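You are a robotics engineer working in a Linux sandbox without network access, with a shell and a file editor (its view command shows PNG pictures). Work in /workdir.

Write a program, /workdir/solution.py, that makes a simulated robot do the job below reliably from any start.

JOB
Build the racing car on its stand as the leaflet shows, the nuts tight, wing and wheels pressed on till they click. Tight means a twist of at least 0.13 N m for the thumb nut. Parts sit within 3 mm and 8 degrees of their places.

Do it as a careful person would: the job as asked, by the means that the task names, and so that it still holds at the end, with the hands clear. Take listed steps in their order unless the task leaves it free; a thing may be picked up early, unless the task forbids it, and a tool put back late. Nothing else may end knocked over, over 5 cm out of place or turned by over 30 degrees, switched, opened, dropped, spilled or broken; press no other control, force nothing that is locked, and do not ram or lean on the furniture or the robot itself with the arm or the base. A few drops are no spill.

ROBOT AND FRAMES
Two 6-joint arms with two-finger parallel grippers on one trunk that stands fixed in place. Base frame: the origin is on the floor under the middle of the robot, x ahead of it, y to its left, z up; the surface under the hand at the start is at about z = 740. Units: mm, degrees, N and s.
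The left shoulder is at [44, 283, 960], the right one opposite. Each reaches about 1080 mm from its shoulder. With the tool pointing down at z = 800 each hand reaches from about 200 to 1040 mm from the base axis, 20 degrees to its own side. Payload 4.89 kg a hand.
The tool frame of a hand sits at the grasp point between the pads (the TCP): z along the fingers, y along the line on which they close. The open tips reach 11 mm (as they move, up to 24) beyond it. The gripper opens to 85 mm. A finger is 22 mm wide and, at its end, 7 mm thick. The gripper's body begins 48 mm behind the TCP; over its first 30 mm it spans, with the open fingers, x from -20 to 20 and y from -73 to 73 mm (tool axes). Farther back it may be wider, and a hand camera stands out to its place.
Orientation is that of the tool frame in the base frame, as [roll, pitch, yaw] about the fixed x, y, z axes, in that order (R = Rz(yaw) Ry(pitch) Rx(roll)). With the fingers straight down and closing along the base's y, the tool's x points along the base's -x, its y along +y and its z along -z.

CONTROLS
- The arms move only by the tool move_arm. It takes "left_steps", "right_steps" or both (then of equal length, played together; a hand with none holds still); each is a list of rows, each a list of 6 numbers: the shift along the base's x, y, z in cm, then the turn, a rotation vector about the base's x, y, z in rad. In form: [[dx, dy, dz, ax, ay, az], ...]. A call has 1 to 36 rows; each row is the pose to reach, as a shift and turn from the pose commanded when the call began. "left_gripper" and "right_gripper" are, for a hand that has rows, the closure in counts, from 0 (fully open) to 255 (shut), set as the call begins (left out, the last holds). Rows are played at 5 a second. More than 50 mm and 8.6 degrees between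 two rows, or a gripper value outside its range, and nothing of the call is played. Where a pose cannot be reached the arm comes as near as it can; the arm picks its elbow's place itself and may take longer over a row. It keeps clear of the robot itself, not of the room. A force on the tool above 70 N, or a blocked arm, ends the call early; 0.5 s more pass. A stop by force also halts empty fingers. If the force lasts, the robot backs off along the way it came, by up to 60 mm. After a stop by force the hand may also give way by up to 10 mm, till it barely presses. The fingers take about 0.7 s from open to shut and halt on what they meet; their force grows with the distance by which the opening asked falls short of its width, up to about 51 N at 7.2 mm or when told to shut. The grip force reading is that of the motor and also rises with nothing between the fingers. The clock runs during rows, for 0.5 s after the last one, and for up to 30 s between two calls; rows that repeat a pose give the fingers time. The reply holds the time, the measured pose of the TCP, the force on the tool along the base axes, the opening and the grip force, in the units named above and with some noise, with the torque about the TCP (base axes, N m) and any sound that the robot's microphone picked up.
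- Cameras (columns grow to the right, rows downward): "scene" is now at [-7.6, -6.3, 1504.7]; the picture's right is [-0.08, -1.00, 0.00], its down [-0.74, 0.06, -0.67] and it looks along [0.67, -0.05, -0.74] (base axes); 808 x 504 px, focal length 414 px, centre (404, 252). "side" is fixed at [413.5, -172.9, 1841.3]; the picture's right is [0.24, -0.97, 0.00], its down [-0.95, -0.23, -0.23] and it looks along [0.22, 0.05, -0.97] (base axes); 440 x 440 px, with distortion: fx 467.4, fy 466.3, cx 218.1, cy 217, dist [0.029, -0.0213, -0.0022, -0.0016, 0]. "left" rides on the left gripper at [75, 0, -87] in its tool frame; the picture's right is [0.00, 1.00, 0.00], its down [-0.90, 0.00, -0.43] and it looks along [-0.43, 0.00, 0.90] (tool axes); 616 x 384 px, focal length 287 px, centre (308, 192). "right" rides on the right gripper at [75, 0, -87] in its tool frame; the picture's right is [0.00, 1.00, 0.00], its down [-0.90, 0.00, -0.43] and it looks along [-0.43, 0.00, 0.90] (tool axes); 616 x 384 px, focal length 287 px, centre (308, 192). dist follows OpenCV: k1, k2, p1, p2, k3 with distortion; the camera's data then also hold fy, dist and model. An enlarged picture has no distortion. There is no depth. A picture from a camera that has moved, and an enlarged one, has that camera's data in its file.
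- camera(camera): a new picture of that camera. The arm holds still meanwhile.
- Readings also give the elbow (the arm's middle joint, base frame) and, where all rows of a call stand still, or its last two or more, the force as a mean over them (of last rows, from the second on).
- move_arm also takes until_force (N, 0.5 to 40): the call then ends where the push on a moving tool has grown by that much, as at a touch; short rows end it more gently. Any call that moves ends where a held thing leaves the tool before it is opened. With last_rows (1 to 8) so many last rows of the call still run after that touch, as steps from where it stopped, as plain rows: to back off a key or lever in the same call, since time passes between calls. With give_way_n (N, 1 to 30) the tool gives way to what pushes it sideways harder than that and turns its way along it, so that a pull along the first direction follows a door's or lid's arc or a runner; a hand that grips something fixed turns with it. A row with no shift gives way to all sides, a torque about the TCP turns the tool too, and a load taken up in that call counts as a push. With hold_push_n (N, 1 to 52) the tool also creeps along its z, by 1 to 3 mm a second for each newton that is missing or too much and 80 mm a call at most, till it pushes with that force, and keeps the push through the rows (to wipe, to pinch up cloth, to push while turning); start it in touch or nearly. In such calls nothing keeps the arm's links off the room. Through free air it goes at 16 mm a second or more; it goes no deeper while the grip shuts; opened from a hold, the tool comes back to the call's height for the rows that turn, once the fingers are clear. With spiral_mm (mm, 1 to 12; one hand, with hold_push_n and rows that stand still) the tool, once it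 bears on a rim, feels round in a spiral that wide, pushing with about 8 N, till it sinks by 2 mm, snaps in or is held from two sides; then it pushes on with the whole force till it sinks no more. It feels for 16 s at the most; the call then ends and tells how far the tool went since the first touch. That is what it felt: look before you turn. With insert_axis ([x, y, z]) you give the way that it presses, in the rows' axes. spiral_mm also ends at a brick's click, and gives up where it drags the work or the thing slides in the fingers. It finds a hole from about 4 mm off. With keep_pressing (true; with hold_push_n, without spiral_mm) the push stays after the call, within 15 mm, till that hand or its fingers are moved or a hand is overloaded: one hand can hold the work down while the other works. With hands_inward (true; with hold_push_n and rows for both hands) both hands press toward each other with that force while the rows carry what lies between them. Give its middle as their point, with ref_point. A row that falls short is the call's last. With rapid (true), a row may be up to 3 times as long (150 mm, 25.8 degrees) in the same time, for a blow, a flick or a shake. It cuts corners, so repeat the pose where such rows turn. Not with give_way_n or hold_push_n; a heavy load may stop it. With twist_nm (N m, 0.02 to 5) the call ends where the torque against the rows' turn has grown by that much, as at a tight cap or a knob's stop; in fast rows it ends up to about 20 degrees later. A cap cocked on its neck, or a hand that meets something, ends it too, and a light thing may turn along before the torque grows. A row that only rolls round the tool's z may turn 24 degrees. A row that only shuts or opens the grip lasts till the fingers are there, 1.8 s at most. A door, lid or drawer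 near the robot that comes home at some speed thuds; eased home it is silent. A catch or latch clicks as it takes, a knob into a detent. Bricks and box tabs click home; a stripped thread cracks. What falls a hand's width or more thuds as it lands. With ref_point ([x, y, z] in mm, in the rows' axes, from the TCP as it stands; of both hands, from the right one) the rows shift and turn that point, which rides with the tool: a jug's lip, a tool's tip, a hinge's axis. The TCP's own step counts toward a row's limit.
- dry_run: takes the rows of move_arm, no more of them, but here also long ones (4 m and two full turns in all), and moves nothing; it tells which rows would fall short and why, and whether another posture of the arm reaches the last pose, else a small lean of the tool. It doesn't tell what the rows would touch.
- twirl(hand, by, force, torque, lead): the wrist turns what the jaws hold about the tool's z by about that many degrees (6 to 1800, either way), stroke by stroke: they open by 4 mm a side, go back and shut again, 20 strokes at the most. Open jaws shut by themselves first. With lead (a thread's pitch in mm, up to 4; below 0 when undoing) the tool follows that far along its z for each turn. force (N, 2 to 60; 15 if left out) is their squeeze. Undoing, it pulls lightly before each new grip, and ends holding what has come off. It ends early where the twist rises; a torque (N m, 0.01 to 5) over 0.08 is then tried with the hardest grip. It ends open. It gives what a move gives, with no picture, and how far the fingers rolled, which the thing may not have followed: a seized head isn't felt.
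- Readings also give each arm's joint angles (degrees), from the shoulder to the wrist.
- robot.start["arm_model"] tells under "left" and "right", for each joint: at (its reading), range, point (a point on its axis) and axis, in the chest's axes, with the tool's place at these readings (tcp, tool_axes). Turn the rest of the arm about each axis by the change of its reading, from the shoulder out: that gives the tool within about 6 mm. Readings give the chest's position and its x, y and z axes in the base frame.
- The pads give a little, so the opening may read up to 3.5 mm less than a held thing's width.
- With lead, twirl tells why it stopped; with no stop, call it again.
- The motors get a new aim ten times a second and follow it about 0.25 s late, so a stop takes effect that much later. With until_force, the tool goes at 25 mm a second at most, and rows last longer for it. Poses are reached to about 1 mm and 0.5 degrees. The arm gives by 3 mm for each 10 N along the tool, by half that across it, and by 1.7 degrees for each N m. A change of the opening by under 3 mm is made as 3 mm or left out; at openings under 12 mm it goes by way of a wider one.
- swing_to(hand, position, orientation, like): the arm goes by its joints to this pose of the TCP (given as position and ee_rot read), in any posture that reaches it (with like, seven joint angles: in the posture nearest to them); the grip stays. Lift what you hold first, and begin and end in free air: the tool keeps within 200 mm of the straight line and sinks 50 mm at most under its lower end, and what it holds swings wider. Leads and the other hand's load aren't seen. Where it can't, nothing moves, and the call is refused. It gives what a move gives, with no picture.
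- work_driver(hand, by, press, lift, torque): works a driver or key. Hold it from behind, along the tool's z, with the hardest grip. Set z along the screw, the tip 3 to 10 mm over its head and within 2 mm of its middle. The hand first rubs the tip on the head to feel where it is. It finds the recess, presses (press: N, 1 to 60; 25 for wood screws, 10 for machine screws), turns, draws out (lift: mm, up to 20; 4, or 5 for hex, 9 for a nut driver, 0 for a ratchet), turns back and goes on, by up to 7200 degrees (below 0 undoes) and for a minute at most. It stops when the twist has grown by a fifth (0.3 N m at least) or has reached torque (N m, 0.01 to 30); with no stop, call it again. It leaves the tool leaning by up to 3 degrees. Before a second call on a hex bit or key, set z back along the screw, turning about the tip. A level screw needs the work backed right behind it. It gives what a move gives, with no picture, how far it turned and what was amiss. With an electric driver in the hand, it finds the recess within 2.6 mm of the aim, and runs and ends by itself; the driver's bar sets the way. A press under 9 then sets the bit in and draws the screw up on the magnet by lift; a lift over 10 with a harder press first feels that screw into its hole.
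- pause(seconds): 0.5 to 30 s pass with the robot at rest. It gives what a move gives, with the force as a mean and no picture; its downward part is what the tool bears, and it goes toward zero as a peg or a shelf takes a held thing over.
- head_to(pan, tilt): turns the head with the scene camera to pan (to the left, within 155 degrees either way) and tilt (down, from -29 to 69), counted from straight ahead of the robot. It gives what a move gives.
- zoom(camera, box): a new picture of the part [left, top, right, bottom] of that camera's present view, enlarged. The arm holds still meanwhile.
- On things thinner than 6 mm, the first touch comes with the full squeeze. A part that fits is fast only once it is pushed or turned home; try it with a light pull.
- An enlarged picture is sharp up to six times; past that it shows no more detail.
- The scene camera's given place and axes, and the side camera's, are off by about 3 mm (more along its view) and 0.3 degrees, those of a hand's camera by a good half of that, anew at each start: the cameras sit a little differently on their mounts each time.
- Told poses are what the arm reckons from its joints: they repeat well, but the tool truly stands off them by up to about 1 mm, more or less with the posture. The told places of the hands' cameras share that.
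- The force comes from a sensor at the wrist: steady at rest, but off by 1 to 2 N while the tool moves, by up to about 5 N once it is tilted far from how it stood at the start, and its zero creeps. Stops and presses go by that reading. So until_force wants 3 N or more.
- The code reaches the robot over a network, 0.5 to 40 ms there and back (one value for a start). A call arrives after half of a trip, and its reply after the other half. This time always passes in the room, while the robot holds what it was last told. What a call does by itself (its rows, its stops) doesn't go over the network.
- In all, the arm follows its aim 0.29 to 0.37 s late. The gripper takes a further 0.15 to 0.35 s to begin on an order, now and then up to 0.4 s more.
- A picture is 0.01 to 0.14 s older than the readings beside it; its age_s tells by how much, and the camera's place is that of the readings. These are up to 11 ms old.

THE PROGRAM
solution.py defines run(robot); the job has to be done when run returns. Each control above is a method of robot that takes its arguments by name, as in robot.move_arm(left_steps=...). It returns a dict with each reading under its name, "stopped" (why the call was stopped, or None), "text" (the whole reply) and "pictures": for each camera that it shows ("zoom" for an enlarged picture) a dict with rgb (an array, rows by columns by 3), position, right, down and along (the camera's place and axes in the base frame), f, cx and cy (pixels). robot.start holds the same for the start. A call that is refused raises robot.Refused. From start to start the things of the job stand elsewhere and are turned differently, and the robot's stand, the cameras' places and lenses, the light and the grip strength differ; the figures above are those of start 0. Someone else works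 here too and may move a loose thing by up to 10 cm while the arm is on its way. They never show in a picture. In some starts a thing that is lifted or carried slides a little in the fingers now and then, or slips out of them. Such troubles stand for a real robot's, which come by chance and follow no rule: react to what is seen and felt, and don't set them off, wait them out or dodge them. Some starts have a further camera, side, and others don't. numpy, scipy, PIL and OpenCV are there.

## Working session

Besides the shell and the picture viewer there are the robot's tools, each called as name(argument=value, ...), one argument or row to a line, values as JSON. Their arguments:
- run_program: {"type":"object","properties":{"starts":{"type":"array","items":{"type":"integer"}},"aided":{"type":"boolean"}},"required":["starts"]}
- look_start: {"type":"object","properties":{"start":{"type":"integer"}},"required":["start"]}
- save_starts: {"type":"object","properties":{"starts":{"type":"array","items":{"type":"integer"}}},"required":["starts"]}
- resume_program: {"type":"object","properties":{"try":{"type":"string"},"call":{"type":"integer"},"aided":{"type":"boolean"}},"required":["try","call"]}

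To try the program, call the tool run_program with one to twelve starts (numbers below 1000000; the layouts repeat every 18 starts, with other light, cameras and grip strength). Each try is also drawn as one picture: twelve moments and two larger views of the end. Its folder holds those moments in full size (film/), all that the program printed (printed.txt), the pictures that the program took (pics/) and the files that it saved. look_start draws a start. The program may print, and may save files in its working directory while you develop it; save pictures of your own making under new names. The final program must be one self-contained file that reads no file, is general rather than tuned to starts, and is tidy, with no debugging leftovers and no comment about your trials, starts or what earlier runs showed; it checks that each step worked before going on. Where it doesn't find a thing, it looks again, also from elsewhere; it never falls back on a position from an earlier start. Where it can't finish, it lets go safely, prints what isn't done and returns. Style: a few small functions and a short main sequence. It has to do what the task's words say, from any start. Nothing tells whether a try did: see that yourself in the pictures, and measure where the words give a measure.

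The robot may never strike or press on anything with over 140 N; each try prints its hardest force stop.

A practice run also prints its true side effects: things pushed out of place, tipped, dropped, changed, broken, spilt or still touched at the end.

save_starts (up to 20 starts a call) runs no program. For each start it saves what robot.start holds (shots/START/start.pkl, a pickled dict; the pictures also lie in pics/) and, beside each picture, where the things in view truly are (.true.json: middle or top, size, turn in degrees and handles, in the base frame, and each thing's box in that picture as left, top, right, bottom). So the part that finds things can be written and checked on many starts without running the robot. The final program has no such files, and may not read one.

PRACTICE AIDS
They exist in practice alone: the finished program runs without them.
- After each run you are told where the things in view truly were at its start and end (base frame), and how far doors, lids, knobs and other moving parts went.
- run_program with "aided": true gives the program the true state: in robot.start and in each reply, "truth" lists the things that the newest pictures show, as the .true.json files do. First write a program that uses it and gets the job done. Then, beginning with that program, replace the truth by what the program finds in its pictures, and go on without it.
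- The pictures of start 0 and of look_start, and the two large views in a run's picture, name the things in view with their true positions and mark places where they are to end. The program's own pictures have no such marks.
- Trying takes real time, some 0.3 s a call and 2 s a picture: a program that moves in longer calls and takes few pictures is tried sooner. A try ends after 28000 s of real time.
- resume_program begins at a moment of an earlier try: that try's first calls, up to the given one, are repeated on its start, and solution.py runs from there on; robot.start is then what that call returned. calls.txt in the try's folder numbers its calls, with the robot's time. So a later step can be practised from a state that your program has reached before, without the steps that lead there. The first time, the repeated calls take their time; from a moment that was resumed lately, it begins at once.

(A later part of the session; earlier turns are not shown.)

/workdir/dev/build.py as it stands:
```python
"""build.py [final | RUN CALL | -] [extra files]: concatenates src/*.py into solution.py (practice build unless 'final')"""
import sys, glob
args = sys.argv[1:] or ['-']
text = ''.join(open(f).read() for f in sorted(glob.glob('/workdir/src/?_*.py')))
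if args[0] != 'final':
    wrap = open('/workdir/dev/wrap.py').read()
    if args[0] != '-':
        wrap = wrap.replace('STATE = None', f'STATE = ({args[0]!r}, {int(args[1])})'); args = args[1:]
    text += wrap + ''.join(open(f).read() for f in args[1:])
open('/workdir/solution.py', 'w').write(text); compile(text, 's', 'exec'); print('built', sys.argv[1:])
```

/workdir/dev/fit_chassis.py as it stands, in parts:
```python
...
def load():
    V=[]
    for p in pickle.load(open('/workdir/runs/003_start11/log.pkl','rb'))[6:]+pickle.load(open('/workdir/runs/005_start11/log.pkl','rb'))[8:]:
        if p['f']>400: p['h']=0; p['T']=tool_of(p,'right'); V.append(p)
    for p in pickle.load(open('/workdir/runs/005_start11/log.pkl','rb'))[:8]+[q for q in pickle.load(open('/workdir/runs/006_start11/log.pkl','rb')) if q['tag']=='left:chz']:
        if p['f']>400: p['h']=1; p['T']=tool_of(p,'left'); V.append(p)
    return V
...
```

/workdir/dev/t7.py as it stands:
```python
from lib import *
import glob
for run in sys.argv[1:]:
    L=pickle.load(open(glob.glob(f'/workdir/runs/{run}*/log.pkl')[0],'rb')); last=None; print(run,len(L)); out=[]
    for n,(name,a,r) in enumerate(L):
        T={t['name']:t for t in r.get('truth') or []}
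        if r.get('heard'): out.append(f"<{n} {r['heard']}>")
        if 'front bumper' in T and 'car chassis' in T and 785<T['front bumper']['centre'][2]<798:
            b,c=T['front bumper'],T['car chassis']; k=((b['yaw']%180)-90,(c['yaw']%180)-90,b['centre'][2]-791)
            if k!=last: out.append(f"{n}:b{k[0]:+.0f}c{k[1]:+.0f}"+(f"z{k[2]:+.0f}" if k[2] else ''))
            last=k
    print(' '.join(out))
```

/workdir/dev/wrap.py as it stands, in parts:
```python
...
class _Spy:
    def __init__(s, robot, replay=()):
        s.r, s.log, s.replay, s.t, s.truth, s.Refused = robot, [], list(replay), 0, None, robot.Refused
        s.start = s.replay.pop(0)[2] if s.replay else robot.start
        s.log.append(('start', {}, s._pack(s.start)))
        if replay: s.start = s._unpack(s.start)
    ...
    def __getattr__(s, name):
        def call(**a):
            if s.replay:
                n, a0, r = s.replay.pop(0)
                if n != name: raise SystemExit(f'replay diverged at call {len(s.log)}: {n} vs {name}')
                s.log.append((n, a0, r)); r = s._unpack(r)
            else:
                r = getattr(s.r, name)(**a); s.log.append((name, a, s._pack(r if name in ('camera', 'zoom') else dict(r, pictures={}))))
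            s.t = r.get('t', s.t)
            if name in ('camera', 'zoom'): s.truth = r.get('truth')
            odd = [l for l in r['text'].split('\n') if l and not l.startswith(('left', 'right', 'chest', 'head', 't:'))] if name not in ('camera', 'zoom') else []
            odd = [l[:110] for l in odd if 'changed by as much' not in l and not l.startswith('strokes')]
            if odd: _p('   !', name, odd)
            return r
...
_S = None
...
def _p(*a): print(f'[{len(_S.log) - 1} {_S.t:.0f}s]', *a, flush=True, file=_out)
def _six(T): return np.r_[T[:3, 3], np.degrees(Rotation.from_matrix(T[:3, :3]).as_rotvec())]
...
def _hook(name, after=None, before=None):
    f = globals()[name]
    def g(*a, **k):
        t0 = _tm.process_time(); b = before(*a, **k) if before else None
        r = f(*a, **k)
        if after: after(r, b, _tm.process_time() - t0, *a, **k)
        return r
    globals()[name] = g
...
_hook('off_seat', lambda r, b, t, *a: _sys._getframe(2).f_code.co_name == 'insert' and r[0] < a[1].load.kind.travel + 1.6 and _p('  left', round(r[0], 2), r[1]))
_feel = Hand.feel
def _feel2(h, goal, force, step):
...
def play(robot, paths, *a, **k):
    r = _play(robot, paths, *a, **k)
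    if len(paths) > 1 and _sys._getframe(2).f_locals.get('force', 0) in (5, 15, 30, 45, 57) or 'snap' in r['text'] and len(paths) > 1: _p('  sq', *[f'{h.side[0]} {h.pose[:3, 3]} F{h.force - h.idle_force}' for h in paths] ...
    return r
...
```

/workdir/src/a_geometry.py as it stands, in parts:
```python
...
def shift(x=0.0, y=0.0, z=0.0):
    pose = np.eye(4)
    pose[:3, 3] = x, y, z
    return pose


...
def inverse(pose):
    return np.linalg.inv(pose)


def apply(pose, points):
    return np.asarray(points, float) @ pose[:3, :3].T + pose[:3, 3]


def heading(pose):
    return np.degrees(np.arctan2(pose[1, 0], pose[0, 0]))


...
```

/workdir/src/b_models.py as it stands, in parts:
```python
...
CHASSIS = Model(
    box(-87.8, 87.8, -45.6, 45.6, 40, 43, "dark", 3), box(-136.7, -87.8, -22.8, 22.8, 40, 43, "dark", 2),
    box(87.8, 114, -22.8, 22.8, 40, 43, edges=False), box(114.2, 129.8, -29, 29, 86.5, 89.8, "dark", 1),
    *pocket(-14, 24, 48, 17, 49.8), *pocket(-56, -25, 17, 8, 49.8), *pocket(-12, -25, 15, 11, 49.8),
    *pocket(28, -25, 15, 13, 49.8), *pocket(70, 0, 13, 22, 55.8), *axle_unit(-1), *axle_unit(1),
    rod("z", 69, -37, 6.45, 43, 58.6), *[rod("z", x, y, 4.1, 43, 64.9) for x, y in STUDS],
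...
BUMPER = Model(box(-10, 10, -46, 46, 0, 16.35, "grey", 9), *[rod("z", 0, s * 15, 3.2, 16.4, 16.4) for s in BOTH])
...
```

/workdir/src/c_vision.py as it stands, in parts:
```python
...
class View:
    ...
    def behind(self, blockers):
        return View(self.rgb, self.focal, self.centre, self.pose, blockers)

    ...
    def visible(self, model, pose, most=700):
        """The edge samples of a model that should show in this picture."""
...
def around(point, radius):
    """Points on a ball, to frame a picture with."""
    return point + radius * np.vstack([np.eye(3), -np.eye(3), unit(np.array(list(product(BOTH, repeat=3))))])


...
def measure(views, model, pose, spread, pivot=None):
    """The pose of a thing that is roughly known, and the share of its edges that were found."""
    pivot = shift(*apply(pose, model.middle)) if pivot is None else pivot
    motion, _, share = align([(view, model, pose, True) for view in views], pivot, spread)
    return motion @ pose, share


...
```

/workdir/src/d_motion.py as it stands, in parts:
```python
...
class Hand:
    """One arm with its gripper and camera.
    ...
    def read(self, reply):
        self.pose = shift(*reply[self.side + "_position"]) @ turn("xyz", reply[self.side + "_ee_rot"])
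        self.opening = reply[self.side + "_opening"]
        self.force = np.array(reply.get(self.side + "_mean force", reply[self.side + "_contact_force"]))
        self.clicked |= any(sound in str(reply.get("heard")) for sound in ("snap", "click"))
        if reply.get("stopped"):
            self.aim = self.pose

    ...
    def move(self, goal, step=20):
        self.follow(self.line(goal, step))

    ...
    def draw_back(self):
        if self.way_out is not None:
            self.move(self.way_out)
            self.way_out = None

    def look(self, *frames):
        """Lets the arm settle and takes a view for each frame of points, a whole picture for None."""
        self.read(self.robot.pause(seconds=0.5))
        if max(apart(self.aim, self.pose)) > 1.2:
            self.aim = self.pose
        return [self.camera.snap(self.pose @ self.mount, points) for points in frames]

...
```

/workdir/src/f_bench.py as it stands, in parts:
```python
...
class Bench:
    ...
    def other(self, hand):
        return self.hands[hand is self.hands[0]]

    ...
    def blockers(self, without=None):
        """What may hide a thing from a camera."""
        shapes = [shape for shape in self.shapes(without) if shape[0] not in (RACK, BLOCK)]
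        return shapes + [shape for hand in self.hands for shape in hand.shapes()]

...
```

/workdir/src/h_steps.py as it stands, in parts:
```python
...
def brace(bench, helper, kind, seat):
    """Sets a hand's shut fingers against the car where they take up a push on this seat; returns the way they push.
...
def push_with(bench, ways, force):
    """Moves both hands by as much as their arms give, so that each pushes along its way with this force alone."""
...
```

```bash
cd /workdir && grep -v '  sq' runs/038_start9/log.txt | cut -c1-250
```

```text
[525 1119s]   car right [ 1.73 -0.44 -0.53  0.03  0.01  0.77] 0.54
[527 1124s] False
[528 1125s] [(' bumper', [594.0, 1.0, 794.0], 91.0, 0), ('chassis', [715.0, 10.0, 810.0], -89.0, 0)]
[529 1128s]   feel False goal-pose [ 0.29  0.72 -0.25] F [ 0.7 -3.5  0.7]
[533 1138s]   feel True goal-pose [-0.46 -2.95  0.35] F [ 0.1  1.  -0.9]
[534 1140s] 4 [579.6 -51.9 821.7] F [-0.22 -1.57 -0.45] [-0.49  2.22 -0.35] [(' bumper', [594.0, 3.0, 794.0], 90.0, 0), ('chassis', [715.0, 10.0, 810.0], -90.0, 0)]
[535 1141s] 6 [579.6 -51.5 821.8] F [-0.34 -3.33 -0.33] [-0.47  2.7  -0.37] [(' bumper', [594.0, 4.0, 794.0], 90.0, 0), ('chassis', [715.0, 10.0, 810.0], -90.0, 0)]
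[536 1142s] 10 [579.6 -51.4 821.8] F [-0.52 -6.49  0.13] [ 0.85  7.62 -0.35] [(' bumper', [594.0, 3.0, 794.0], 90.0, 0), ('chassis', [715.0, 10.0, 810.0], -90.0, 0)]
[537 1144s] 15 [579.7 -50.9 821.7] F [ -1.02 -10.63   0.82] [-0.28 12.34  0.28] [(' bumper', [594.0, 4.0, 794.0], 89.0, 0), ('chassis', [715.0, 10.0, 810.0], -91.0, 0)]
[538 1146s] 20 [579.7 -50.9 821.7] F [ -0.99 -14.48   0.96] [ 0.19 17.25  0.42] [(' bumper', [594.0, 4.0, 794.0], 89.0, 0), ('chassis', [715.0, 10.0, 810.0], -91.0, 0)]
[539 1147s] 25 [579.6 -50.2 821.7] F [ -1.47 -18.79   1.17] [ 0.64 21.59  0.4 ] [(' bumper', [594.0, 4.0, 794.0], 89.0, 0), ('chassis', [715.0, 10.0, 810.0], -91.0, 0)]
[540 1148s] 30 [579.8 -49.8 821.7] F [ -5.22 -26.08   2.06] [ 2.76 27.15  0.08] [(' bumper', [594.0, 4.0, 794.0], 89.0, 0), ('chassis', [715.0, 10.0, 810.0], -91.0, 0)]
[541 1150s] 35 [579.7 -49.7 821.9] F [ -2.59 -30.     1.59] [ 1.23 32.58  0.53] [(' bumper', [594.0, 5.0, 794.0], 89.0, 0), ('chassis', [715.0, 10.0, 810.0], -91.0, 0)]
[542 1152s] 40 [579.9 -49.5 821.9] F [ -5.9  -36.29   2.37] [ 1.25 36.2   0.47] [(' bumper', [594.0, 5.0, 794.0], 89.0, 0), ('chassis', [716.0, 10.0, 811.0], -91.0, 0)]
[543 1153s] 44 [579.9 -49.2 822. ] F [ -3.16 -41.34   2.28] [ 0.03 41.69  1.07] [(' bumper', [594.0, 5.0, 794.0], 89.0, 0), ('chassis', [716.0, 10.0, 811.0], -91.0, 0)]
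[544 1154s] 48 [580.1 -48.9 822.2] F [ -6.51 -45.48   5.17] [ 2.16 44.82  2.53] [(' bumper', [594.0, 5.0, 794.0], 89.0, 0), ('chassis', [716.0, 10.0, 810.0], -91.0, 0)]
[545 1156s] 52 [580.2 -48.7 822.2] F [ -6.51 -48.21   5.59] [ 1.71 47.56  2.75] [(' bumper', [595.0, 5.0, 794.0], 89.0, 0), ('chassis', [716.0, 10.0, 810.0], -91.0, 0)]
[546 1158s] 56 [580.3 -48.6 822.3] F [ -6.25 -51.19   5.84] [ 0.69 52.63  3.21] [(' bumper', [595.0, 5.0, 794.0], 89.0, 0), ('chassis', [716.0, 10.0, 811.0], -91.0, 0)]
[547 1159s] 60 [580.3 -48.5 822.1] F [ -5.98 -56.88   6.15] [-0.1  58.    3.64] [(' bumper', [595.0, 5.0, 794.0], 89.0, 0), ('chassis', [716.0, 10.0, 811.0], -91.0, 0)]
[548 1161s] 62 [580.3 -48.3 822.1] F [ -3.33 -59.52   5.9 ] [-0.03 58.6   3.75] [(' bumper', [595.0, 5.0, 794.0], 89.0, 0), ('chassis', [716.0, 10.0, 811.0], -91.0, 0)]
[549 1162s] 62 [580.3 -48.2 822.1] F [ -3.13 -59.54   5.63] [-0.89 61.15  4.  ] [(' bumper', [595.0, 5.0, 794.0], 89.0, 0), ('chassis', [716.0, 10.0, 811.0], -91.0, 0)]
[550 1164s] 62 [580.4 -48.2 822.1] F [ -6.   -60.54   6.4 ] [-0.61 61.26  3.79] [(' bumper', [595.0, 5.0, 794.0], 89.0, 0), ('chassis', [716.0, 10.0, 811.0], -91.0, 0)]
[551 1165s] 62 [580.4 -48.  822.1] F [ -3.23 -62.55   6.15] [-0.67 61.4   3.84] [(' bumper', [595.0, 5.0, 794.0], 89.0, 0), ('chassis', [716.0, 10.0, 811.0], -91.0, 0)]
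[563 1178s] [(' bumper', [594.0, 2.0, 794.0], 90.0, 0), ('chassis', [715.0, 10.0, 810.0], -90.0, 0)]
[563 1178s] exit 
[563 1178s] END real 214 cpu 1
```

```bash
cd /workdir && python3 - <<'E'
s=open('dev/wrap.py').read()
s=s.replace("""            odd = [l for l in r['text']""","""            _T = {t['name']: t['centre'] for t in r.get('truth') or []}
            if 'front bumper' in _T and 'car chassis' in _T and getattr(s, '_on', 0) == 1 and _T['front bumper'][2] - _T['car chassis'][2] > -17.5 and abs(_T['front bumper'][1] - _T['car chassis'][1]) > 3.5:
                s._on = 2; _p('JUMP', _T['front bumper'], _T['car chassis'])
            odd = [l for l in r['text']""")
s=s.replace("s.r, s.log, s.replay, s.t, s.truth, s.Refused = robot,","s._on = 0; s.r, s.log, s.replay, s.t, s.truth, s.Refused = robot,")
s=s.replace("""_feel = Hand.feel""","""def _bump(r, b, t, bench, hand, *f):
    if any(k is bumper for k, _ in bench.fitted):
        _S._on = _S._on or 1; seat = bench.car.pose @ shift(-128, 0, 43)
        vs = [v.behind(s for s in v.blockers if s[0] is not BUMPER) for v in r]; n = sum(len(v.visible(BUMPER, seat)) for v in vs)
        if n > 150:
            p, share = measure(vs, BUMPER, seat, (1, 1, .3, .1, .1, 1.5)); _p('  bump', n, f'{share:.2f}', _six(inverse(seat) @ p)[[0, 1, 5]])
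_hook('sight_car', _bump)
_feel = Hand.feel""")
open('dev/wrap.py','w').write(s)
E
python3 dev/build.py 023_start9 472
```

```text
built ['023_start9', '472']
```

resume_program(
  try="023_start9",
  call=472,
  aided=true,
)

```text
start 9: the program ran to its end; ended at 1223 s after 122 calls; force stops 0; side effects: none; picture: runs/039_start9/film.png
truly, at the start (base frame, mm): car battery middle [634.0, 350.0, 751.0], turned -84.0 degrees; finned controller middle [666.0, -203.0, 751.0], turned 9.0 degrees; small receiver middle [722.0, -176.0, 749.0], turned -61.0 degrees; steering servo middle [559.0, -96.0, 757.0], turned 177.0 degrees; car motor middle [570.0, -3.0, 753.0], turned -84.0 degrees; battery strap middle [775.0, 267.0, 747.0], turned -154.0 degrees; front bumper middle [577.0, -286.0, 748.0], turned -22.0 degrees; aerial tube middle [699.0, -279.0, 808.0], turned -77.0 degrees; racing wheel middle [586.0, 262.0, 776.0], turned -1.0 degrees; racing wheel middle [586.0, 194.0, 776.0], turned 180.0 degrees; racing wheel middle [670.0, 261.0, 776.0], turned -1.0 degrees; racing wheel middle [670.0, 193.0, 776.0], turned 180.0 degrees; thumb nut middle [649.0, -76.0, 746.0], turned -154.0 degrees; thumb nut middle [845.0, -260.0, 746.0], turned -74.0 degrees; rear wing middle [767.0, -83.0, 750.0], turned -24.0 degrees; wheel board middle [627.0, 228.0, 746.0], turned -91.0 degrees
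truly, at the end (base frame, mm): car battery middle [703.0, 34.0, 794.0], turned -90.0 degrees; finned controller middle [745.0, -15.0, 794.0], turned 91.0 degrees; small receiver middle [705.0, -15.0, 792.0], turned -90.0 degrees; steering servo middle [658.0, -16.0, 800.0], turned -90.0 degrees; car motor middle [787.0, 10.0, 798.0], turned -90.0 degrees; battery strap middle [702.0, 34.0, 812.0], turned -90.0 degrees; front bumper middle [592.0, 3.0, 795.0], turned 90.0 degrees; aerial tube middle [786.0, -27.0, 843.0], turned -60.0 degrees; racing wheel middle [817.0, 79.0, 796.0], turned 0.0 degrees; racing wheel middle [617.0, -59.0, 796.0], turned -180.0 degrees; racing wheel middle [617.0, 78.0, 796.0], turned 0.0 degrees; racing wheel middle [817.0, -59.0, 796.0], turned -180.0 degrees; thumb nut middle [644.0, 34.0, 815.0], turned -82.0 degrees; thumb nut middle [762.0, 34.0, 815.0], turned -58.0 degrees; rear wing middle [847.0, 10.0, 840.0], turned -90.0 degrees; brown mailer right front ear middle [548.0, 649.0, 741.0], turned to -0.0 degrees (shut 90.0, open 0.0)
truly, parts that move: brown mailer right front ear turns from 90 (shut) to 0 (open) degrees: -0 at the start, -0 to -0 on the way, -0 at the end
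The car is built.
```

```bash
cd /workdir && grep 'JUMP\|bump\|snap\|left [0-9]\|TROUBLE\|END\|SEAT' runs/039_start9/log.txt | cut -c1-150; python3 dev/t7.py 039_start9
```

```text
[489 1065s]   left 11.96 [-0.36  0.   -0.12]
[498 1076s]   left 3.47 [-1.24  0.   -0.57]
[516 1104s]    ! move_arm ['heard: snap']
[520 1110s] JUMP [594.0, 2.0, 796.0] [715.0, 10.0, 811.0]
[531 1122s]   bump 288 0.70 [ 2.53 -2.83 -0.27]
[531 1122s] SEAT wheel True 3 0.56 [-0.3 -0.7 -1.   0.6 -2.4 -0.3] true-est [-1.  -0.7 -0.2] yaw -179.0 tilt 90
[548 1150s]   left 3.39 [0.37 0.   0.19]
[564 1176s]    ! move_arm ['heard: snap']
[579 1194s]   bump 300 0.26 [ 1.66  0.78 -2.06]
[579 1194s] SEAT wheel True 3 0.47 [ 0.1 -0.5 -1.7 -0.2  1.  -0.2] true-est [-1.1  1.8 -0.2] yaw 1.0 tilt 90
[594 1223s] END real 281 cpu 5
039_start9 595
<343 snap> 373:b-1c+0 393:b+0c+0z+1 394:b+0c+0 397:b-1c+0 <410 snap> 416:b-1c+0z+1 418:b+0c+0 421:b+0c+1 442:b+0c+0 446:b+0c+1 <457 snap> 489:b-1c+0 498:b-1c-1 502:b-1c+0 510:b+0c+0 <516 snap> 519:b+0c+0z+1 520:b+1c+1z+5 521:b+0c+0z+5 522:b+1c+1z+5 524:b+1c+1z+4 <564 snap> 587:b+0c+0z+4
```

```bash
cd /workdir && cat > dev/x4.py <<'E'

def tr(): return [(t['name'][-7:], t['centre'], t.get('yaw')) for t in _S.log[-1][2].get('truth') or [] if t['name'] in ('front bumper', 'car chassis')]
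def see(bench, hand, tag):
    _S._on = _S._on or 1
    v, = hand.look(around(apply(bench.car.pose, (-118, 0, 58)), 62))
    car, s1 = measure([v.behind(bench.blockers())], CHASSIS, bench.car.pose, (2, 2, 1, .5, .5, 1)); seat = car @ shift(-128, 0, 43)
    v = v.behind([s for s in bench.blockers() if s[0] is not BUMPER])
    p, share = measure([v], BUMPER, seat, (1, 1, .5, .1, .1, 1))
    _p(tag, 'car', _six(car)[[1, 2, 3, 4, 5]], round(s1, 2), 'bumper', _six(inverse(seat) @ p)[[0, 1, 2, 5]], round(heading(p), 2), round(share, 2), 'F', hand.force, tr())
    if _S._on == 2: _sys.exit()
_fit = fit
def fit(bench, kind, seat):
    left, right = bench.hands
    _p('stand', heading(bench.stand))
    way = brace(bench, left, kind, seat); see(bench, left, 'touch'); t = left.aim
    for u in (1, 2, 3.5, 1.5, -1, 2, 4, 0):
        play(bench.robot, {left: [shift(*way * u) @ t] * 4}); see(bench, left, f'push {u}')
    left.move(shift(*-5 * way) @ t); left.draw_back()
    _fit(bench, kind, seat); _sys.exit()
def press_home(bench, hand, seat):
    kind, helper = hand.load.kind, bench.other(hand)
    ways = {hand: (bench.car.pose @ seat)[:3, :3] @ kind.inward, helper: brace(bench, helper, kind, seat)}
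    helper.clicked = False
    for force in (4, 4, 6, 10, 14, 18, 21, 23, 12, 0, 0, 0, 4, 8, 12, 16, 20, 24, 27, 30, 33, 36, 39, 42):
        push_with(bench, ways, force); see(bench, helper, f'sq {force}')
        if helper.clicked: break
    for share in (1, .8, .6, .45, .3, .2, .1, 0, 0, 0):
        push_with(bench, ways, share * force); see(bench, helper, f'un {share * force:.0f}')
    helper.move(shift(*-5 * ways[helper]) @ helper.aim, 3)
E
python3 dev/build.py 023_start9 472 dev/x4.py
```

```text
built ['023_start9', '472', 'dev/x4.py']
```

resume_program(
  try="023_start9",
  call=472,
  aided=true,
)

```text
start 9: the program ran to its end; ended at 1054 s after 13 calls; force stops 0; side effects: rc chassis is still touched; picture: runs/040_start9/film.png
truly, at the start (base frame, mm): car battery middle [634.0, 350.0, 751.0], turned -84.0 degrees; finned controller middle [666.0, -203.0, 751.0], turned 9.0 degrees; small receiver middle [722.0, -176.0, 749.0], turned -61.0 degrees; steering servo middle [559.0, -96.0, 757.0], turned 177.0 degrees; car motor middle [570.0, -3.0, 753.0], turned -84.0 degrees; battery strap middle [775.0, 267.0, 747.0], turned -154.0 degrees; front bumper middle [577.0, -286.0, 748.0], turned -22.0 degrees; aerial tube middle [699.0, -279.0, 808.0], turned -77.0 degrees; racing wheel middle [586.0, 262.0, 776.0], turned -1.0 degrees; racing wheel middle [586.0, 194.0, 776.0], turned 180.0 degrees; racing wheel middle [670.0, 261.0, 776.0], turned -1.0 degrees; racing wheel middle [670.0, 193.0, 776.0], turned 180.0 degrees; thumb nut middle [649.0, -76.0, 746.0], turned -154.0 degrees; thumb nut middle [845.0, -260.0, 746.0], turned -74.0 degrees; rear wing middle [767.0, -83.0, 750.0], turned -24.0 degrees; wheel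 board middle [627.0, 228.0, 746.0], turned -91.0 degrees
truly, at the end (base frame, mm): car battery middle [703.0, 34.0, 794.0], turned -89.0 degrees; finned controller middle [746.0, -14.0, 794.0], turned 91.0 degrees; small receiver middle [706.0, -15.0, 792.0], turned -89.0 degrees; steering servo middle [659.0, -16.0, 800.0], turned -89.0 degrees; car motor middle [787.0, 11.0, 798.0], turned -90.0 degrees; battery strap middle [702.0, 34.0, 812.0], turned -89.0 degrees; front bumper middle [593.0, 14.0, 801.0], turned 91.0 degrees; aerial tube middle [787.0, -26.0, 843.0], turned -58.0 degrees; racing wheel middle [816.0, 80.0, 796.0], turned 1.0 degrees; racing wheel middle [586.0, 194.0, 776.0], turned 179.0 degrees; racing wheel middle [671.0, 261.0, 776.0], turned -1.0 degrees; racing wheel middle [818.0, -57.0, 796.0], turned -179.0 degrees; thumb nut middle [644.0, 33.0, 815.0], turned -82.0 degrees; thumb nut middle [762.0, 35.0, 815.0], turned -58.0 degrees; rear wing middle [847.0, 12.0, 840.0], turned -89.0 degrees; car chassis middle [714.0, 10.0, 811.0], turned -89.0 degrees
```

```bash
cd /workdir && grep 'JUMP\|bump\|snap\|left [0-9]\|TROUBLE\|END\|SEAT\|stand\|Error' runs/040_start9/log.txt | sed 's/\[(.*bumper.,/ /; s/(.chassis.,//' | cut -c1-230
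```

```text
[472 0s] stand -0.10321074577167004
[479 1048s] touch car [ 10.02 740.45   0.02   0.11   0.85] 0.59 bumper [-0. -0.  0. -0.] 0.85 0.0 F [-0.25  1.34 -0.56]   [591.0, 8.0, 791.0], 90.0),  [715.0, 10.0, 810.0], -89.0)]
[482 1051s] push 1 car [ 10.19 740.47   0.03   0.12   0.85] 0.69 bumper [ 0.  0.  0. -0.] 0.85 0.0 F [-0.24  5.   -0.4 ]   [591.0, 13.0, 796.0], 90.0),  [715.0, 10.0, 811.0], -90.0)]
[483 1053s] JUMP [593.0, 14.0, 801.0] [714.0, 10.0, 811.0]
[485 1054s] push 2 car [ 10.92 740.19   0.02   0.12   0.78] 0.32 bumper [ 0. -0.  0. -0.] 0.78 0.0 F [-1.24 10.84 -1.01]   [593.0, 14.0, 801.0], 91.0),  [714.0, 10.0, 811.0], -89.0)]
[485 1054s] END real 40 cpu 1
```

```bash
cd /workdir && wc -l src/* && ls dev runs
```

```text
  176 src/a_geometry.py
  106 src/b_models.py
  276 src/c_vision.py
  169 src/d_motion.py
  122 src/e_parts.py
  226 src/f_bench.py
  182 src/g_finding.py
  355 src/h_steps.py
 1612 total
dev:
ba.py
build.py
cal.pkl
cal2.pkl
calls.py
dimfit.py
e1.py
e2.py
fit_chassis.py
fit_parts.py
jumps.py
lib.py
mont.py
pic.py
replay.py
snap.py
sub.py
t1.py
t2.py
t3.py
t4.py
t5.py
t6.py
t7.py
t_cal.py
t_chassis.py
t_det.py
t_det2.py
t_fing.py
t_lay.py
t_plan.py
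tr.py
wrap.py
x1.py
x2.py
x3.py
x4.py
xlib.py

runs:
002_start0
003_start11
004_start11
005_start11
006_start11
007_start11
008_start11
009_start0
009_start1
010_start2
010_start3
010_start4
010_start5
010_start6
010_start7
010_start8
010_start9
011_start10
011_start11
011_start12
011_start13
011_start14
011_start15
011_start16
011_start17
012_start3
013_start3
014_start3
014_start9
015_start3
015_start9
016_start3
016_start9
017_start9
018_start9
019_start9
020_start9
021_start9
022_start9
023_start9
024_start9
025_start18
025_start21
025_start25
025_start31
026_start9
027_start9
028_start9
029_start9
030_start9
031_start9
032_start9
033_start9
034_start9
035_start9
036_start9
037_start9
038_start9
039_start9
040_start9
```

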